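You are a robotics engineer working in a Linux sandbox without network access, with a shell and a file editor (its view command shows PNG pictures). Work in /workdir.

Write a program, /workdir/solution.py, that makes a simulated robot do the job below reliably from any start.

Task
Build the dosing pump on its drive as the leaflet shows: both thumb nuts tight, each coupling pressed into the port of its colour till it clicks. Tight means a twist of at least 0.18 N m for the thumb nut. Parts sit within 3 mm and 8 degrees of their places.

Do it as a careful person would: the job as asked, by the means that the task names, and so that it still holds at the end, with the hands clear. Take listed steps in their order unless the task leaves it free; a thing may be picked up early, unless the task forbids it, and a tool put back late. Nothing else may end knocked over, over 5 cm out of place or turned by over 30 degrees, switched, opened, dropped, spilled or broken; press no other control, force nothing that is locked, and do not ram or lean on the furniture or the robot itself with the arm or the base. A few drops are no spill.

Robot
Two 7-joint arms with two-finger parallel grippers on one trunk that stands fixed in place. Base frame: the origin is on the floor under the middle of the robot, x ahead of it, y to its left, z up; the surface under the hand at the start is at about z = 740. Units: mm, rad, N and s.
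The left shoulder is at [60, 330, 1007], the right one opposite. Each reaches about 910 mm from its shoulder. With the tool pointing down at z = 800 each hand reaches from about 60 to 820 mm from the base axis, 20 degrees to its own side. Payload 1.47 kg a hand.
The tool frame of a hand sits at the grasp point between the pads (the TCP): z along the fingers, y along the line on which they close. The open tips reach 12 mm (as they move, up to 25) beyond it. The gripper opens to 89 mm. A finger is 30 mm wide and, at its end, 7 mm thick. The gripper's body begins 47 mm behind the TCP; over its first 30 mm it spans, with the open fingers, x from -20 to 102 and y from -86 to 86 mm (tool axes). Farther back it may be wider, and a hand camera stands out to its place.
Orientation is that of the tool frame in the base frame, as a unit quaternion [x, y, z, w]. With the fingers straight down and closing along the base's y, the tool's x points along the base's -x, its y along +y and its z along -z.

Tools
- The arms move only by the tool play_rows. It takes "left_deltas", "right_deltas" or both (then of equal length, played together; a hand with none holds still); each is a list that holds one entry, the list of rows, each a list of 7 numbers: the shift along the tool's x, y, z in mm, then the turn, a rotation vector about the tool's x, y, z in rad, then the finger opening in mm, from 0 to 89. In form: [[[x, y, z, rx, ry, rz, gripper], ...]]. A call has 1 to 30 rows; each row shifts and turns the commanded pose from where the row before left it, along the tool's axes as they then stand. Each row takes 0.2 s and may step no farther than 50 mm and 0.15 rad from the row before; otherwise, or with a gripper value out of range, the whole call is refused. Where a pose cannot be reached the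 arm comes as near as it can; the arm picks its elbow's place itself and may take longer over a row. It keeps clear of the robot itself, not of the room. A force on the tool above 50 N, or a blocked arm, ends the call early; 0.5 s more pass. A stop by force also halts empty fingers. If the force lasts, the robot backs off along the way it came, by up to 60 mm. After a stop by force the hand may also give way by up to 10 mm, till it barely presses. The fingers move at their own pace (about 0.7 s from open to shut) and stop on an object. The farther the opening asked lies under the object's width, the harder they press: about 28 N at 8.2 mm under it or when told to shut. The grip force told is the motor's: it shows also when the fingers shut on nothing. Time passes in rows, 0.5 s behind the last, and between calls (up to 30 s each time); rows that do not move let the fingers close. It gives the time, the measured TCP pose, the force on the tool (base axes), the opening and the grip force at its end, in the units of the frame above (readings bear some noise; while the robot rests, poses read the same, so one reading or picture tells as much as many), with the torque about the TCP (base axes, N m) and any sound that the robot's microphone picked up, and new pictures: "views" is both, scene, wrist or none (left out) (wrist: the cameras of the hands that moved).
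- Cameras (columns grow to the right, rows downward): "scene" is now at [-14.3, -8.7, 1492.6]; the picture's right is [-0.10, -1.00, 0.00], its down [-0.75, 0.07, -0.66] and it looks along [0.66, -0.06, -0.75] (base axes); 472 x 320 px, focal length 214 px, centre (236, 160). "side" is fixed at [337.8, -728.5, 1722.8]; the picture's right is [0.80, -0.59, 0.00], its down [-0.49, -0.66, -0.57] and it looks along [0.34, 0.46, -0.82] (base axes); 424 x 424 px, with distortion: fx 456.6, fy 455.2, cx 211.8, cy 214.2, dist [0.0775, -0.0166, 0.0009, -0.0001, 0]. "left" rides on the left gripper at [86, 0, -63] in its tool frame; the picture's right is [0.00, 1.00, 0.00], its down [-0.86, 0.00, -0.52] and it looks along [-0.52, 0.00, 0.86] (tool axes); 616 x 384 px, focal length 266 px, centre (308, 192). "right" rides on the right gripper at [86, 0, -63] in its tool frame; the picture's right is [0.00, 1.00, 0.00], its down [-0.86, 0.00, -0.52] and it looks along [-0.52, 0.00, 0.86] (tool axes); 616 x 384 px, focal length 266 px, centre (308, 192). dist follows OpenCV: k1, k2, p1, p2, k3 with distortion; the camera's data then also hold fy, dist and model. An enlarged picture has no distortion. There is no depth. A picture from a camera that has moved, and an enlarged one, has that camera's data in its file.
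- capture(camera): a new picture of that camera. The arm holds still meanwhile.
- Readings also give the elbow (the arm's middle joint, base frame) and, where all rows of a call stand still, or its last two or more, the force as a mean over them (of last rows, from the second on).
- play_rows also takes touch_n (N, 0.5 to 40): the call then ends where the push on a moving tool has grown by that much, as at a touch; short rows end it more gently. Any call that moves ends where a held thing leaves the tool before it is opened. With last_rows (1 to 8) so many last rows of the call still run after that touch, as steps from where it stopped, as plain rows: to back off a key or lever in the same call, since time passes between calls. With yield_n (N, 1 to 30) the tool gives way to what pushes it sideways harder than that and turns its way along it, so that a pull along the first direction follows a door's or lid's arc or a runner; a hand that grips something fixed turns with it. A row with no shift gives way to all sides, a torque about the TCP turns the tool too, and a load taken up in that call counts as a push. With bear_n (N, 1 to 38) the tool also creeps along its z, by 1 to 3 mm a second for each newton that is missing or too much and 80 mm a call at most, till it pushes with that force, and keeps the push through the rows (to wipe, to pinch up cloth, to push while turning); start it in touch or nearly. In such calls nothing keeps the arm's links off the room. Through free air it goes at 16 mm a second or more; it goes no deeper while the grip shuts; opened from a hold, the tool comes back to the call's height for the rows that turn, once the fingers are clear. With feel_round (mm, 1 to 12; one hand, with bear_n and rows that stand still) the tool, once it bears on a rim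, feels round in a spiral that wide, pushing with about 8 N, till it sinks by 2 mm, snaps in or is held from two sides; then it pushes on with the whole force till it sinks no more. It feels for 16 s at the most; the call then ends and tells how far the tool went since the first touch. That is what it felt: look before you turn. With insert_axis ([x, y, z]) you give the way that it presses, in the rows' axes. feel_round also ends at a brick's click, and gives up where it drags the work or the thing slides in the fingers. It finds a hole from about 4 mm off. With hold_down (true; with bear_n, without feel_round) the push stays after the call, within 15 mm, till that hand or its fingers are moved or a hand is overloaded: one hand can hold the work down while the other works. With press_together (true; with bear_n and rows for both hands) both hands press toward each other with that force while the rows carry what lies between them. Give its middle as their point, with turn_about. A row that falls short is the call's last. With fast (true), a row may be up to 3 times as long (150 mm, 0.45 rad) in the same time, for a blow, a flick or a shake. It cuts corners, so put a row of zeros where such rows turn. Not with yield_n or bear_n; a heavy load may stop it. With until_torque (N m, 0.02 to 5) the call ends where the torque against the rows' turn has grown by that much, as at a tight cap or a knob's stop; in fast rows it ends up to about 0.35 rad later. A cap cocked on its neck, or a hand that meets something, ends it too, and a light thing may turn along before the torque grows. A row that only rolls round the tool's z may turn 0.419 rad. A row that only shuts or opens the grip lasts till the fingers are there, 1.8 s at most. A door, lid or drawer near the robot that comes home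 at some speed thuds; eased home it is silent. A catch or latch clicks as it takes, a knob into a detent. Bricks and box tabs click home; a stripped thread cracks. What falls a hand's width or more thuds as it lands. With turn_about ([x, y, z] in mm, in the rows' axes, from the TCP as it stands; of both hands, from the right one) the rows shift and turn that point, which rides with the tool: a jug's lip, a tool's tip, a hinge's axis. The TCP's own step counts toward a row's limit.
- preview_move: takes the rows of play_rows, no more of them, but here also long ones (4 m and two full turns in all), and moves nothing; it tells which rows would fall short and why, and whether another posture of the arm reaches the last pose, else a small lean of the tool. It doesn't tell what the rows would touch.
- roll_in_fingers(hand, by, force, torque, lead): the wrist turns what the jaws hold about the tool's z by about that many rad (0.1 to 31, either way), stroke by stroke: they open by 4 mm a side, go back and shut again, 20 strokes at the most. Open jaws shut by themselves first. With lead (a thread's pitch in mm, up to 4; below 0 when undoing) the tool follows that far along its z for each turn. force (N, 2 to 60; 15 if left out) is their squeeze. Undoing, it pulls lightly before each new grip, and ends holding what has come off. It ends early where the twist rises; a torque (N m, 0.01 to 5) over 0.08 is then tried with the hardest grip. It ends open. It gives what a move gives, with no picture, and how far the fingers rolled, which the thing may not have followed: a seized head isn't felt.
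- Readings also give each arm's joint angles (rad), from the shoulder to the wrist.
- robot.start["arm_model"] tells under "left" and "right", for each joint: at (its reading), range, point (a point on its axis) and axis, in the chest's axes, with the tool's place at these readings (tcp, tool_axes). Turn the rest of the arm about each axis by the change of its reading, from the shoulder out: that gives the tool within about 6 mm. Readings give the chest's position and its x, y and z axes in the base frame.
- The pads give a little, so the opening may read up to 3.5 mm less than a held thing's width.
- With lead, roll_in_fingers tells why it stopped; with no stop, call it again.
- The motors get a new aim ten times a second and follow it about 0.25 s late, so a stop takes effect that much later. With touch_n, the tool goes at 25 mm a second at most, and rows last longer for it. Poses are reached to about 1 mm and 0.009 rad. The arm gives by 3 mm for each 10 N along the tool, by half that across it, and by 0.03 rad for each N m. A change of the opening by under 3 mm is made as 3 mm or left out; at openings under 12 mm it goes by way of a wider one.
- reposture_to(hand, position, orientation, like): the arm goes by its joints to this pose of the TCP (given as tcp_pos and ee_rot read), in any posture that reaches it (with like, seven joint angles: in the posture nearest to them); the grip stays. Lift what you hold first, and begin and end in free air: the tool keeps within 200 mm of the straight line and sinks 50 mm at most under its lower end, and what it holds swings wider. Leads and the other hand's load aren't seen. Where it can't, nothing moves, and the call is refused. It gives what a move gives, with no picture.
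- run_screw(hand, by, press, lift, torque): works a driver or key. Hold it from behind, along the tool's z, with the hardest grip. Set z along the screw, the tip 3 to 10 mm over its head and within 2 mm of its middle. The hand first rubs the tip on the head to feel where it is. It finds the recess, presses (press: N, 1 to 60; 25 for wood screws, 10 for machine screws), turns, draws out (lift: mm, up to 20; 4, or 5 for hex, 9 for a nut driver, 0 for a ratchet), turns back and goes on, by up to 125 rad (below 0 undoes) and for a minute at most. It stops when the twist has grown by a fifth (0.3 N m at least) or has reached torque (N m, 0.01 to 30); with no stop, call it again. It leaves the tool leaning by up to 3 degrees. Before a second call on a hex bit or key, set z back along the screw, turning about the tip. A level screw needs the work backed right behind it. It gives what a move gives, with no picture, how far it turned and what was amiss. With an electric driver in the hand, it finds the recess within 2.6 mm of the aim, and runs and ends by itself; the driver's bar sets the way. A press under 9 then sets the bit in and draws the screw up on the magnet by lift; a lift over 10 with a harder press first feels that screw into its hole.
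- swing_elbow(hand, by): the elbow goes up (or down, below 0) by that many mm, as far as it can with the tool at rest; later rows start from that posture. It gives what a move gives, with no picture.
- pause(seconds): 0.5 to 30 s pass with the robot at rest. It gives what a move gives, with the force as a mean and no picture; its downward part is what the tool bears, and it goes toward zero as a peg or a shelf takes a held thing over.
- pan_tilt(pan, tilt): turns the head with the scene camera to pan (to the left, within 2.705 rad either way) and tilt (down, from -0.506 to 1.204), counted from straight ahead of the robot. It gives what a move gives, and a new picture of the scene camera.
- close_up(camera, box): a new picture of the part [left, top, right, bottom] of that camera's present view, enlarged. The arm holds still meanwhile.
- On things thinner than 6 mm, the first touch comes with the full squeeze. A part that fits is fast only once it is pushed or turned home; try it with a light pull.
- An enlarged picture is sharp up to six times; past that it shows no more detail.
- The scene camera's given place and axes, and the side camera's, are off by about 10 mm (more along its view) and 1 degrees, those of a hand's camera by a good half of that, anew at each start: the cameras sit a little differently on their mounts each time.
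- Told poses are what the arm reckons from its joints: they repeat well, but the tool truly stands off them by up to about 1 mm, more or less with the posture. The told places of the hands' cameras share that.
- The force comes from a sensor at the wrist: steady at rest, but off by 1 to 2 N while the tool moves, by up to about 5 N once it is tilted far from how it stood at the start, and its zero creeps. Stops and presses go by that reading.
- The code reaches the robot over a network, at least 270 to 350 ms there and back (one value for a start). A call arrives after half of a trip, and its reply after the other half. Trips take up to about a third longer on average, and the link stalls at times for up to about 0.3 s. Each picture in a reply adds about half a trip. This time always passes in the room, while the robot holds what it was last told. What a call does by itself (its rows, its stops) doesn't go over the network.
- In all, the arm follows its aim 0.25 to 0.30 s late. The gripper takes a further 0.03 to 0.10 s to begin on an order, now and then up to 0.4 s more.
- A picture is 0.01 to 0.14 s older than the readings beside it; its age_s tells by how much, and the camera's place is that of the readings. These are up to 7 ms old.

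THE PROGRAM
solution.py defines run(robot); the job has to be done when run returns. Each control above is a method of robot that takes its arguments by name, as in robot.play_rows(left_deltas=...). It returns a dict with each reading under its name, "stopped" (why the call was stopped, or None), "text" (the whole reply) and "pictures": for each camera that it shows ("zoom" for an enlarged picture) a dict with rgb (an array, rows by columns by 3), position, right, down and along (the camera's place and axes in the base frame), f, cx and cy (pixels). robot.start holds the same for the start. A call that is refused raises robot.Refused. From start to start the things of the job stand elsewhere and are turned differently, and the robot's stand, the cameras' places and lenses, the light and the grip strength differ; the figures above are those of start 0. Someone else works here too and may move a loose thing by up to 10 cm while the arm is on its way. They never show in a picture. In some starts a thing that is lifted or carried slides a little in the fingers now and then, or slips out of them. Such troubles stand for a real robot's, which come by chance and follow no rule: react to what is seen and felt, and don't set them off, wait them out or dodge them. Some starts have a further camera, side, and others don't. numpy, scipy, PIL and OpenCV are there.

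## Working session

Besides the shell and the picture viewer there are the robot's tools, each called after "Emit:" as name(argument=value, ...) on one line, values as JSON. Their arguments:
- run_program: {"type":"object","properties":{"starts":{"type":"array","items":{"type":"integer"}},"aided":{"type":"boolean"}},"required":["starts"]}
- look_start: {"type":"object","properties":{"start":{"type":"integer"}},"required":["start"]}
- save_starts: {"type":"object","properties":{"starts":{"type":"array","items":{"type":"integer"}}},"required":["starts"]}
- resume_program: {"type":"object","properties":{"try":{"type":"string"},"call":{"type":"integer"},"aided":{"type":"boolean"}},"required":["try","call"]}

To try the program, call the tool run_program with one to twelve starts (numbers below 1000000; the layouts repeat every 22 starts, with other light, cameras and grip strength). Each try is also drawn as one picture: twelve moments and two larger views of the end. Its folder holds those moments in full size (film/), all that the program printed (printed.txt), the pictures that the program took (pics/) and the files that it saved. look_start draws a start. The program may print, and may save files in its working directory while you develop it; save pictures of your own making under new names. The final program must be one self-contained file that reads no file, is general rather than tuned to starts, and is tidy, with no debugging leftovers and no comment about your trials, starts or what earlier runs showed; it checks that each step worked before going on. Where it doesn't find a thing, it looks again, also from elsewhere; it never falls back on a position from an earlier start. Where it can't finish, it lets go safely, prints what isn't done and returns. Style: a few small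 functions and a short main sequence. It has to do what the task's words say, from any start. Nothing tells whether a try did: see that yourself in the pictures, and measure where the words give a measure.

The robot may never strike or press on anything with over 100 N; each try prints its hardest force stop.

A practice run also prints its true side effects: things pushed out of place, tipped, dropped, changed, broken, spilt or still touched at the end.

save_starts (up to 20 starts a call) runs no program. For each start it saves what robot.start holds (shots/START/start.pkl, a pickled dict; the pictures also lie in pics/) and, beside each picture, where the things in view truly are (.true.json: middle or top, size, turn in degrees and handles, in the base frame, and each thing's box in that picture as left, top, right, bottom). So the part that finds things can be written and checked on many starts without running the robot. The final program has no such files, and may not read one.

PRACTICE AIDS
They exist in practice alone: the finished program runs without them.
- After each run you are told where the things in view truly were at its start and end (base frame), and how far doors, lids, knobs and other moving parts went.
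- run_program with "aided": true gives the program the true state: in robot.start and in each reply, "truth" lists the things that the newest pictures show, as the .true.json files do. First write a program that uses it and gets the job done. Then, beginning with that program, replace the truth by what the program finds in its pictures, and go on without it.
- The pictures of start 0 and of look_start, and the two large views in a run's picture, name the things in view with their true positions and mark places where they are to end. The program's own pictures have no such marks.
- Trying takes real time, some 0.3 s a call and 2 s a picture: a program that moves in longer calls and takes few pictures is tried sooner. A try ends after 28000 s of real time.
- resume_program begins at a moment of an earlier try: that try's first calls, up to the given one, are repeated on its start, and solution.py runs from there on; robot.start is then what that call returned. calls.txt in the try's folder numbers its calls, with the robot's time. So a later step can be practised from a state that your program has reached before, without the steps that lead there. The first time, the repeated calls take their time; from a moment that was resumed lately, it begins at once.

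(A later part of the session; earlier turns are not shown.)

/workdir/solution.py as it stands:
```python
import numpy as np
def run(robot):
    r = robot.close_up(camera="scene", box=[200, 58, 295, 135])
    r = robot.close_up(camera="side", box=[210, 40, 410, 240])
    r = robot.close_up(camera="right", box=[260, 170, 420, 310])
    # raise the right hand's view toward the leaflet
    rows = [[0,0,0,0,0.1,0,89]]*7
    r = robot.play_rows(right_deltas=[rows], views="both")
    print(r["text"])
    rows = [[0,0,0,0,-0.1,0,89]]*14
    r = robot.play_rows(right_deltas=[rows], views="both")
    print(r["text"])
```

View /tmp/sides0.png

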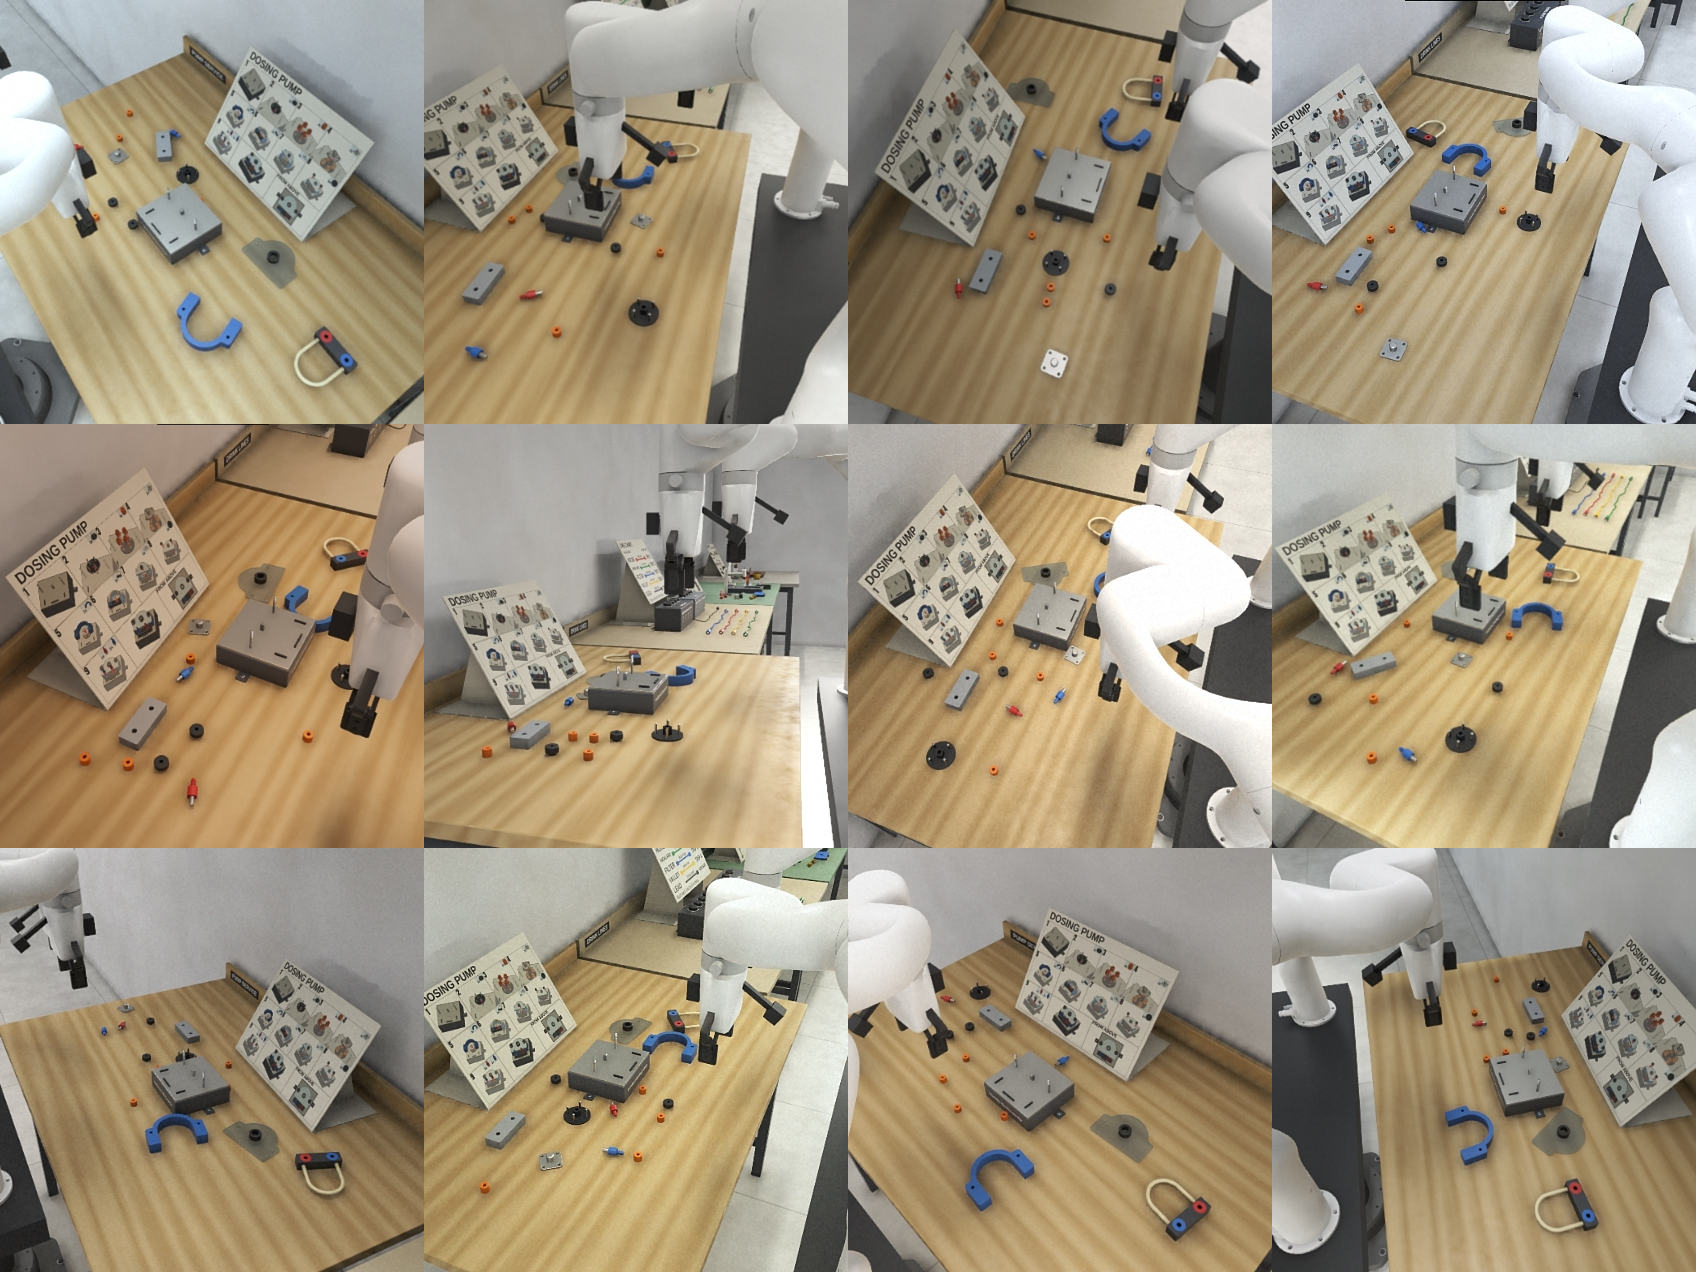

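View /workdir/runs/003_start0/film.png

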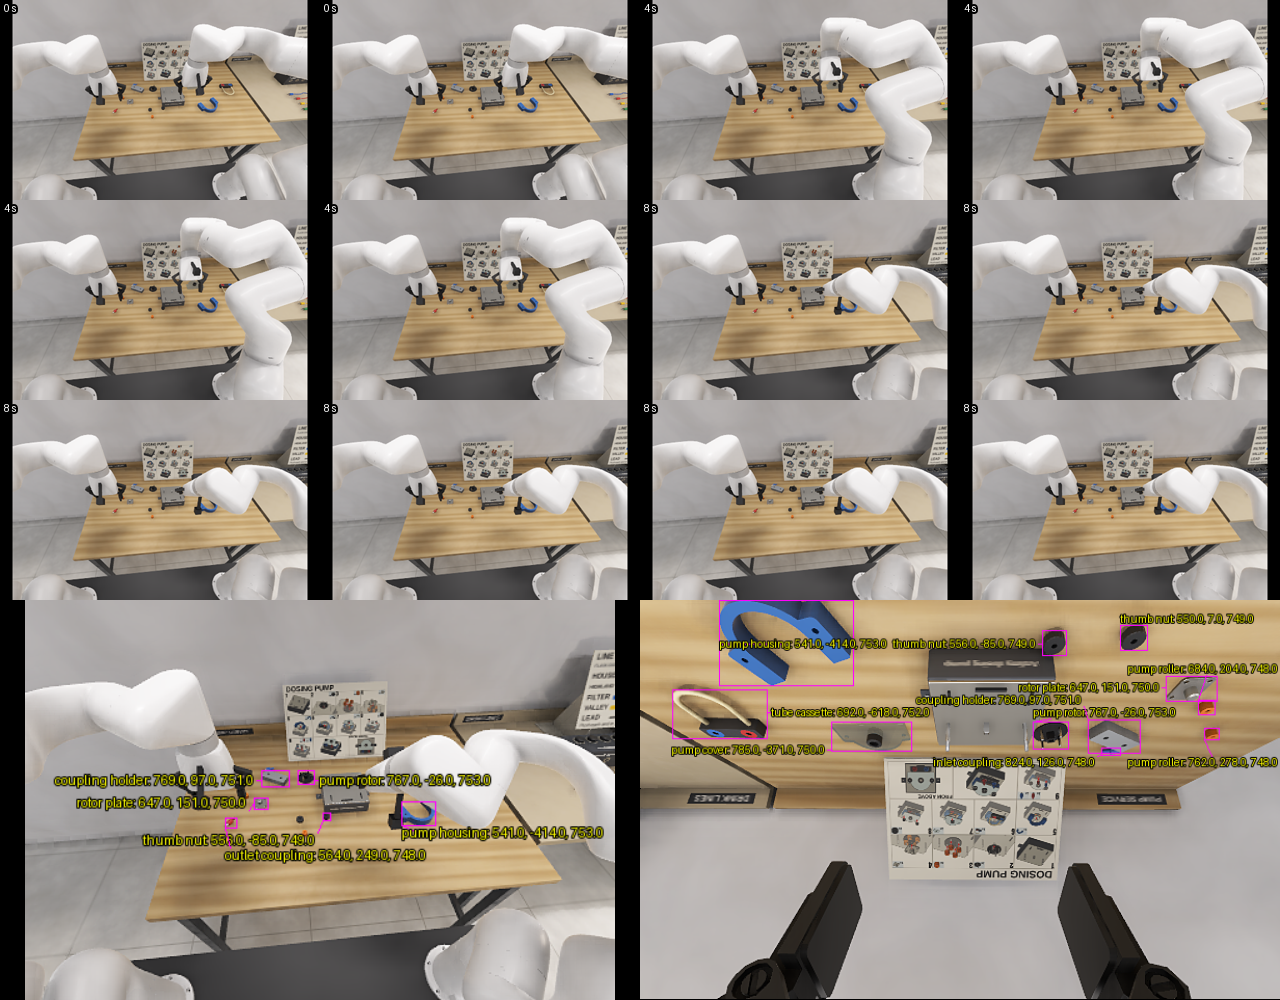

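```bash
cd /workdir; mkdir -p dev; cat > dev/base.py <<'EOF'
import numpy as np, cv2, pickle
from scipy.spatial.transform import Rotation as Rot
DOWN = np.array([[-1.,0,0],[0,1,0],[0,0,-1]])
def rz(a): return Rot.from_rotvec([0,0,a]).as_matrix()
def ry(a): return Rot.from_rotvec([0,a,0]).as_matrix()
def rx(a): return Rot.from_rotvec([a,0,0]).as_matrix()
class Bot:
    def __init__(s, robot):
        s.robot=robot; s.r=robot.start; s.grip={'left':89,'right':89}
    def pose(s,h):
        return np.array(s.r[h+'_tcp_pos'],float), Rot.from_quat(s.r[h+'_ee_rot']).as_matrix()
    def rows(s,h,p1,R1,step=45,astep=0.14,grip=None):
        p0,R0=s.pose(h)
        w=Rot.from_matrix(R0.T@R1).as_rotvec()
        n=int(max(1,np.ceil(np.linalg.norm(p1-p0)/step),np.ceil(np.linalg.norm(w)/astep)))
        out=[]
        for i in range(n):
            Ri=R0@Rot.from_rotvec(w*i/n).as_matrix()
            out.append([*(Ri.T@(p1-p0)/n),*(w/n),s.grip[h] if grip is None else grip])
        return [[float(v) for v in r] for r in out]
    def go(s,h,p,R,step=45,grip=None,**kw):
        if grip is not None: s.grip[h]=grip
        rows=s.rows(h,np.array(p,float),R,step)
        for i in range(0,len(rows),30):
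            s.r=s.robot.play_rows(**{h+'_deltas':[rows[i:i+30]]},**kw)
        q,Q=s.pose(h)
        print('go',h,np.round(p,1),'->',q,'ang err %.3f'%np.linalg.norm(Rot.from_matrix(Q.T@R).as_rotvec()),s.r['stopped'],s.r[h+'_contact_force'])
        return s.r
    def look(s,h,target,dist,pitch,yaw=0):
        """camera looks at target along a ray pitched down by pitch"""
        along=rz(yaw)@np.array([np.cos(pitch),0,-np.sin(pitch)])
        R=rz(yaw)@ry(pitch-np.radians(58.9))@DOWN
        cam=np.array(target)-dist*along
        return s.go(h,cam-R@np.array([86,0,-63]),R)
EOF
cat dev/base.py > solution.py; cat >> solution.py <<'EOF'
def run(robot):
    b=Bot(robot)
    b.go('right',[450,-190,1046],DOWN,grip=89)
    b.look('right',[900,-190,860],300,np.radians(25))
    r=robot.capture(camera='right')
    for box in ([168,70,448,290],[168,70,308,180],[308,70,448,180],[168,130,308,240],[308,130,448,240],[168,180,308,290],[308,180,448,290]):
        robot.close_up(camera='right',box=box)
EOF
```

```text
(no output)
```

Emit:
run_program(starts=[0])

```text
start 0: the program ran to its end; ended at 8 s after 10 calls; force stops 0; side effects: none; picture: runs/004_start0/film.png
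truly, at the start (base frame, mm): pump rotor middle [767.0, -26.0, 753.0], turned 16.0 degrees; pump roller middle [493.0, -6.0, 748.0], turned -146.0 degrees; pump roller middle [762.0, 278.0, 748.0], turned 8.0 degrees; pump roller middle [684.0, 204.0, 748.0], turned -94.0 degrees; rotor plate middle [647.0, 151.0, 750.0], turned -177.0 degrees; pump housing middle [541.0, -414.0, 753.0], turned 110.0 degrees; tube cassette middle [692.0, -618.0, 752.0], turned 88.0 degrees; pump cover middle [785.0, -371.0, 750.0], turned -88.0 degrees; thumb nut middle [556.0, -85.0, 749.0], turned 77.0 degrees; thumb nut middle [550.0, 7.0, 749.0], turned -37.0 degrees; inlet coupling middle [824.0, 126.0, 748.0], turned -76.0 degrees; outlet coupling middle [564.0, 249.0, 748.0], turned -39.0 degrees; coupling holder middle [769.0, 97.0, 751.0], turned -120.0 degrees
truly, at the end (base frame, mm): pump rotor middle [767.0, -26.0, 753.0], turned 16.0 degrees; pump roller middle [493.0, -6.0, 748.0], turned -146.0 degrees; pump roller middle [762.0, 278.0, 748.0], turned 8.0 degrees; pump roller middle [684.0, 204.0, 748.0], turned -94.0 degrees; rotor plate middle [647.0, 151.0, 750.0], turned -177.0 degrees; pump housing middle [541.0, -414.0, 753.0], turned 110.0 degrees; tube cassette middle [692.0, -618.0, 752.0], turned 88.0 degrees; pump cover middle [785.0, -371.0, 750.0], turned -88.0 degrees; thumb nut middle [556.0, -85.0, 749.0], turned 77.0 degrees; thumb nut middle [550.0, 7.0, 749.0], turned -37.0 degrees; inlet coupling middle [824.0, 126.0, 748.0], turned -76.0 degrees; outlet coupling middle [564.0, 249.0, 748.0], turned -39.0 degrees; leaflet middle [967.0, -169.0, 873.0], turned -91.0 degrees; coupling holder middle [769.0, 97.0, 751.0], turned -120.0 degrees
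go right [ 450 -190 1046] -> [ 449.6 -190.4 1046.1] ang err 0.005 None [-0.6, -0.3, 0.1]
go right [ 734.6 -190.   982.5] -> [ 734.6 -190.6  982.9] ang err 0.011 None [-0.3, 0.2, 0.5]
```

```bash
cd /workdir; ls runs/004_start0/pics; python3 - <<'EOF'
from PIL import Image
import glob
fs=sorted(glob.glob('runs/004_start0/pics/*zoom.png'))
ims=[Image.open(f).rotate(180) for f in fs]
print([i.size for i in ims])
w,h=ims[1].size
W=Image.new('RGB',(w*2,h*3))
for k,i in enumerate(ims[1:][::-1]):
    W.paste(i,((k%2)*w,(k//2)*h))
W.save('/tmp/a.png')
ims[0].resize((ims[0].width*2,ims[0].height*2)).save('/tmp/b.png')
EOF
```

```text
000_left.json
000_left.png
000_right.json
000_right.png
000_scene.json
000_scene.png
000_side.json
000_side.png
003_right.json
003_right.png
004_zoom.json
004_zoom.png
005_zoom.json
005_zoom.png
006_zoom.json
006_zoom.png
008_zoom.json
008_zoom.png
009_zoom.json
009_zoom.png
010_zoom.json
010_zoom.png
011_zoom.json
011_zoom.png
[(616, 384), (616, 384), (616, 384), (616, 384), (616, 384), (616, 384), (616, 384)]
```

View /tmp/b.png

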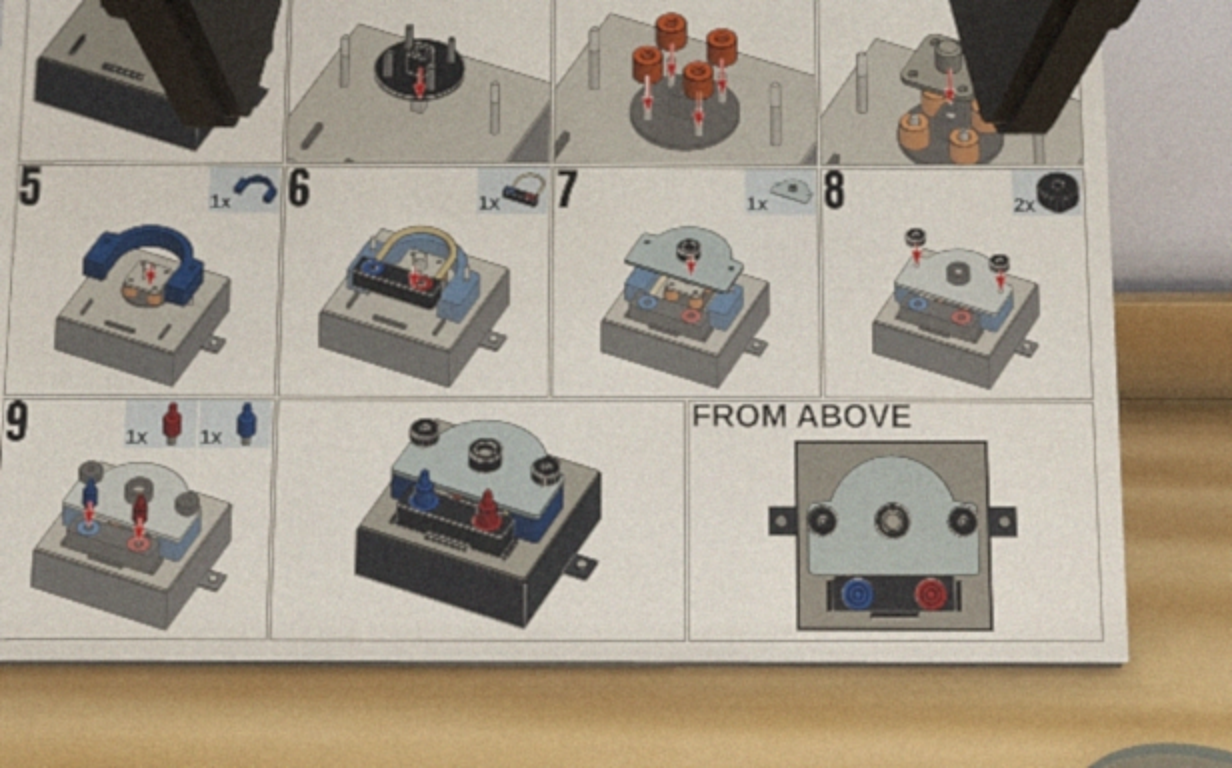

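View /tmp/a.png

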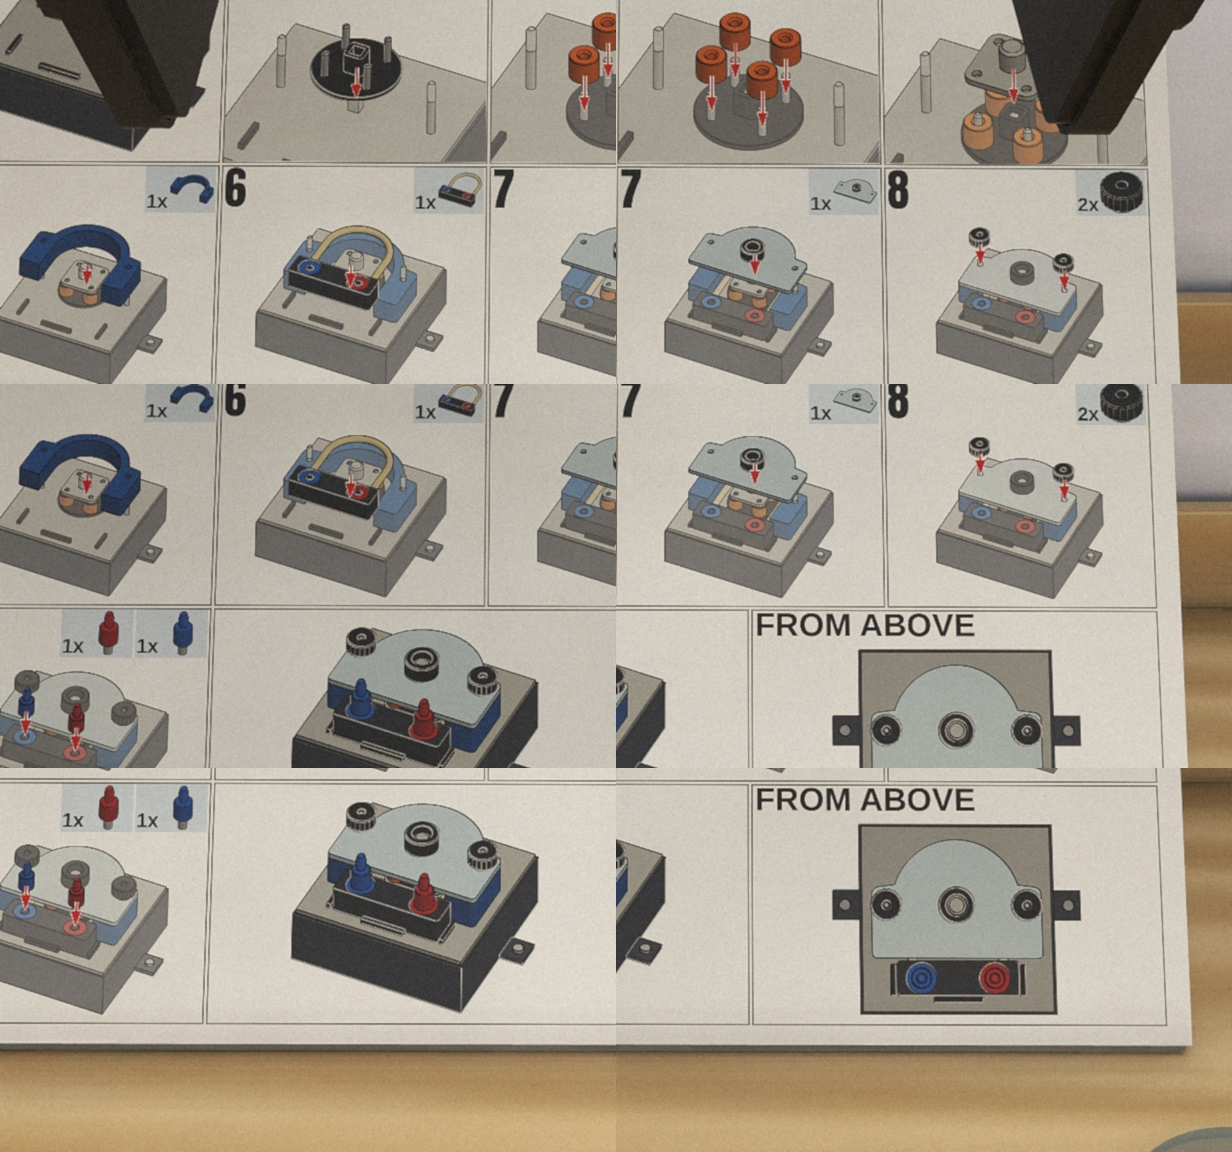

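```bash
cd /workdir; cat >> dev/base.py <<'EOF'
    def zoom(s,h,target,half,name=None):
        p,R=s.pose(h)
        c=s.robot.start['pictures'][h]
        p0=np.array(s.robot.start[h+'_tcp_pos']); R0=Rot.from_quat(s.robot.start[h+'_ee_rot']).as_matrix()
        C=np.array([c['right'],c['down'],c['along']]).T
        Ct=R0.T@C; pt=R0.T@(c['position']-p0)
        v=(R@Ct).T@(np.array(target)-(p+R@pt))
        u=c['f']*v[:2]/v[2]+[c['cx'],c['cy']]
        hh=c['f']*half/v[2]; hw=hh*616/384
        box=[max(0,u[0]-hw),max(0,u[1]-hh),min(616,u[0]+hw),min(384,u[1]+hh)]
        r=s.robot.close_up(camera=h,box=[float(x) for x in box])
        if name:
            LOG.append((name,h,{k:v for k,v in r.items()}))
            cv2.imwrite('v_'+name+'.png',r['pictures']['zoom']['rgb'][:,:,::-1])
        return r
LOG=[]
def dump(): pickle.dump(LOG,open('log.pkl','wb'))
EOF
cat dev/base.py > solution.py; cat >> solution.py <<'EOF'
def run(robot):
    b=Bot(robot)
    d=np.radians
    b.go('right',[450,-190,1046],DOWN,grip=89)
    b.look('right',[967,-169,930],330,d(12))
    b.zoom('right',[967,-169,930],90,'leaf_top')
    b.go('right',[550,-190,1046],DOWN,grip=89)
    for name,t,half in (('drive',[660,-180,790],100),('housing',[541,-414,753],75),('cassette',[692,-618,752],70),('cover',[785,-371,750],75),('nut',[556,-85,749],25),('rotor',[767,-26,753],40)):
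        for k,(pitch,yaw,dist) in enumerate(((59,0,230),(59,-50,230),(35,-20,270),(85,0,260))):
            if name in('cover','rotor') and k==3: continue
            if name in('rotor','nut'): yaw=-yaw
            b.look('right',t,dist,d(pitch),d(yaw))
            b.zoom('right',t,half,f'{name}{k}')
    b.go('right',[400,-400,1046],DOWN,grip=89)
    for name,t,half in (('coupling',[564,249,748],30),('roller',[684,204,748],20),('plate',[647,151,750],32),('holder',[769,97,751],60)):
        for k,(pitch,yaw,dist) in enumerate(((59,0,200),(59,-50,200),(25,-20,250),(85,0,230))):
            if name in('holder',) and k==3: continue
            b.look('left',t,dist,d(pitch),d(yaw))
            b.zoom('left',t,half,f'{name}{k}')
    dump()
EOF
```

```text
(no output)
```

Emit:
run_program(starts=[0], aided=true)

```text
start 0: the program ran to its end; ended at 120 s after 79 calls; force stops 0; side effects: none; picture: runs/005_start0/film.png
truly, at the start (base frame, mm): pump rotor middle [767.0, -26.0, 753.0], turned 16.0 degrees; pump roller middle [493.0, -6.0, 748.0], turned -146.0 degrees; pump roller middle [762.0, 278.0, 748.0], turned 8.0 degrees; pump roller middle [684.0, 204.0, 748.0], turned -94.0 degrees; rotor plate middle [647.0, 151.0, 750.0], turned -177.0 degrees; pump housing middle [541.0, -414.0, 753.0], turned 110.0 degrees; tube cassette middle [692.0, -618.0, 752.0], turned 88.0 degrees; pump cover middle [785.0, -371.0, 750.0], turned -88.0 degrees; thumb nut middle [556.0, -85.0, 749.0], turned 77.0 degrees; thumb nut middle [550.0, 7.0, 749.0], turned -37.0 degrees; inlet coupling middle [824.0, 126.0, 748.0], turned -76.0 degrees; outlet coupling middle [564.0, 249.0, 748.0], turned -39.0 degrees; coupling holder middle [769.0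, 97.0, 751.0], turned -120.0 degrees
truly, at the end (base frame, mm): pump rotor middle [767.0, -26.0, 753.0], turned 16.0 degrees; pump roller middle [493.0, -6.0, 748.0], turned -146.0 degrees; pump roller middle [762.0, 278.0, 748.0], turned 8.0 degrees; pump roller middle [684.0, 204.0, 748.0], turned -94.0 degrees; rotor plate middle [647.0, 151.0, 750.0], turned -177.0 degrees; pump housing middle [541.0, -414.0, 753.0], turned 110.0 degrees; tube cassette middle [692.0, -618.0, 752.0], turned 88.0 degrees; pump cover middle [785.0, -371.0, 750.0], turned -88.0 degrees; thumb nut middle [556.0, -85.0, 749.0], turned 77.0 degrees; thumb nut middle [550.0, 7.0, 749.0], turned -37.0 degrees; inlet coupling middle [824.0, 126.0, 748.0], turned -76.0 degrees; outlet coupling middle [564.0, 249.0, 748.0], turned -39.0 degrees; coupling holder middle [769.0, 97.0, 751.0], turned -120.0 degrees; leaflet middle [967.0, -169.0, 873.0], turned -91.0 degrees
ght [ 582.  -578.   884.1] -> [ 582.1 -577.6  884.6] ang err 0.006 None [-0.2, -0.2, 0.0]
go right [ 718.9 -618.   916.6] -> [ 666.8 -602.1  904.2] ang err 0.354 None [0.0, -0.2, -0.2]
go right [ 752.4 -371.   884. ] -> [ 752.9 -373.3  883.7] ang err 0.008 None [0.4, -1.3, 0.1]
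go right [ 764.1 -346.1  884. ] -> [ 763.8 -343.7  883.6] ang err 0.003 None [-0.1, 0.0, 0.2]
go right [ 675.  -331.   882.1] -> [ 674.8 -332.3  882. ] ang err 0.005 None [0.0, -0.7, 0.2]
go right [523.4 -85.  883. ] -> [523.3 -85.  882.3] ang err 0.002 None [-0.1, -0.1, 0.0]
go right [ 535.1 -109.9  883. ] -> [ 535.3 -110.5  883.3] ang err 0.001 None [0.3, -0.2, 0.1]
go right [ 446.  -125.   881.1] -> [ 445.9 -124.9  881. ] ang err 0.006 None [0.2, -0.3, 0.5]
go right [582.9 -85.  913.6] -> [583.2 -84.  912.9] ang err 0.007 None [0.1, -0.2, 0.0]
go right [734.4 -26.  887. ] -> [655.9 -56.5 898.8] ang err 0.221 None [0.1, -0.1, 0.0]
go right [746.1 -50.9 887. ] -> [658.7 -56.8 898.5] ang err 0.869 None [0.1, 0.0, -0.3]
go right [657.  -66.  885.1] -> [656.3 -66.1 885.1] ang err 0.005 None [0.3, -0.1, 0.4]
go right [ 400 -400 1046] -> [ 401.4 -401.5 1047.7] ang err 0.005 None [0.1, 0.3, -0.2]
go left [546.9 249.  856.3] -> [546.7 248.9 855.9] ang err 0.003 None [0.2, -0.3, -0.1]
go left [553.  262.1 856.3] -> [552.5 260.5 856.3] ang err 0.003 None [0.1, -0.5, 0.0]
go left [451.2 290.1 849.3] -> [452.5 291.4 849.9] ang err 0.004 None [-2.0, -0.3, 0.0]
go left [593.5 249.  882.7] -> [592.4 250.2 883.6] ang err 0.009 None [0.6, -0.5, 0.2]
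go left [666.9 204.  856.3] -> [667.3 204.  855.7] ang err 0.005 None [0.1, -0.5, 0.4]
go left [673.  217.1 856.3] -> [671.5 213.8 856.9] ang err 0.160 None [0.1, -0.3, 0.2]
go left [571.2 245.1 849.3] -> [571.1 245.3 848.7] ang err 0.008 None [-1.9, -0.1, 0.0]
go left [713.5 204.  882.7] -> [688.7 211.9 877.5] ang err 0.186 None [1.0, -0.1, -0.2]
go left [629.9 151.  858.3] -> [630.6 151.1 857.6] ang err 0.002 None [0.0, 0.0, -0.2]
go left [636.  164.1 858.3] -> [633.9 163.1 857.5] ang err 0.007 None [-0.1, -0.2, 0.0]
go left [534.2 192.1 851.3] -> [536.4 193.5 852.5] ang err 0.009 None [-1.7, -0.1, -0.3]
go left [676.5 151.  884.7] -> [660.6 155.5 881.8] ang err 0.123 None [-0.1, 0.0, 0.2]
go left [751.9  97.  859.3] -> [679.9 144.  876.9] ang err 0.261 None [0.8, -0.8, -0.8]
go left [758.  110.1 859.3] -> [695.  137.2 873.3] ang err 0.688 None [0.2, -0.2, -0.2]
go left [656.2 138.1 852.3] -> [655.8 137.8 852.1] ang err 0.006 None [-2.1, -0.3, -0.1]
```

```bash
cd /workdir; ls runs/005_start0; cat > dev/sheet.py <<'EOF'
import sys,glob
from PIL import Image
def sheet(fs,out,cols=2,scale=1.0,rot=0):
    ims=[Image.open(f).convert('RGB') if isinstance(f,str) else Image.fromarray(f) for f in fs]
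    ims=[i.rotate(rot).resize((int(i.width*scale),int(i.height*scale)),Image.LANCZOS) for i in ims]
    w=max(i.width for i in ims);h=max(i.height for i in ims)
    W=Image.new('RGB',(w*cols,h*((len(ims)+cols-1)//cols)))
    for k,i in enumerate(ims): W.paste(i,((k%cols)*w,(k//cols)*h))
    W.save(out)
if __name__=='__main__':
    sheet(sys.argv[5:],sys.argv[1],int(sys.argv[2]),float(sys.argv[3]),int(sys.argv[4]))
EOF
R=runs/005_start0
python3 dev/sheet.py /tmp/a.png 2 1.2 180 $R/v_drive?.png $R/v_leaf_top.png $R/v_rotor2.png
python3 dev/sheet.py /tmp/b.png 2 1.2 180 $R/v_housing?.png $R/v_cassette[02].png
python3 dev/sheet.py /tmp/c.png 3 0.9 180 $R/v_cover?.png $R/v_nut[023].png $R/v_rotor[01].png $R/v_holder2.png
python3 dev/sheet.py /tmp/d.png 3 0.9 180 $R/v_coupling[023].png $R/v_roller[023].png $R/v_plate[023].png
```

```text
calls.txt
film
film.png
log.pkl
pics
printed.txt
solution.py
v_cassette0.png
v_cassette1.png
v_cassette2.png
v_cassette3.png
v_coupling0.png
v_coupling1.png
v_coupling2.png
v_coupling3.png
v_cover0.png
v_cover1.png
v_cover2.png
v_drive0.png
v_drive1.png
v_drive2.png
v_drive3.png
v_holder0.png
v_holder1.png
v_holder2.png
v_housing0.png
v_housing1.png
v_housing2.png
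v_housing3.png
v_leaf_top.png
v_nut0.png
v_nut1.png
v_nut2.png
v_nut3.png
v_plate0.png
v_plate1.png
v_plate2.png
v_plate3.png
v_roller0.png
v_roller1.png
v_roller2.png
v_roller3.png
v_rotor0.png
v_rotor1.png
v_rotor2.png
```

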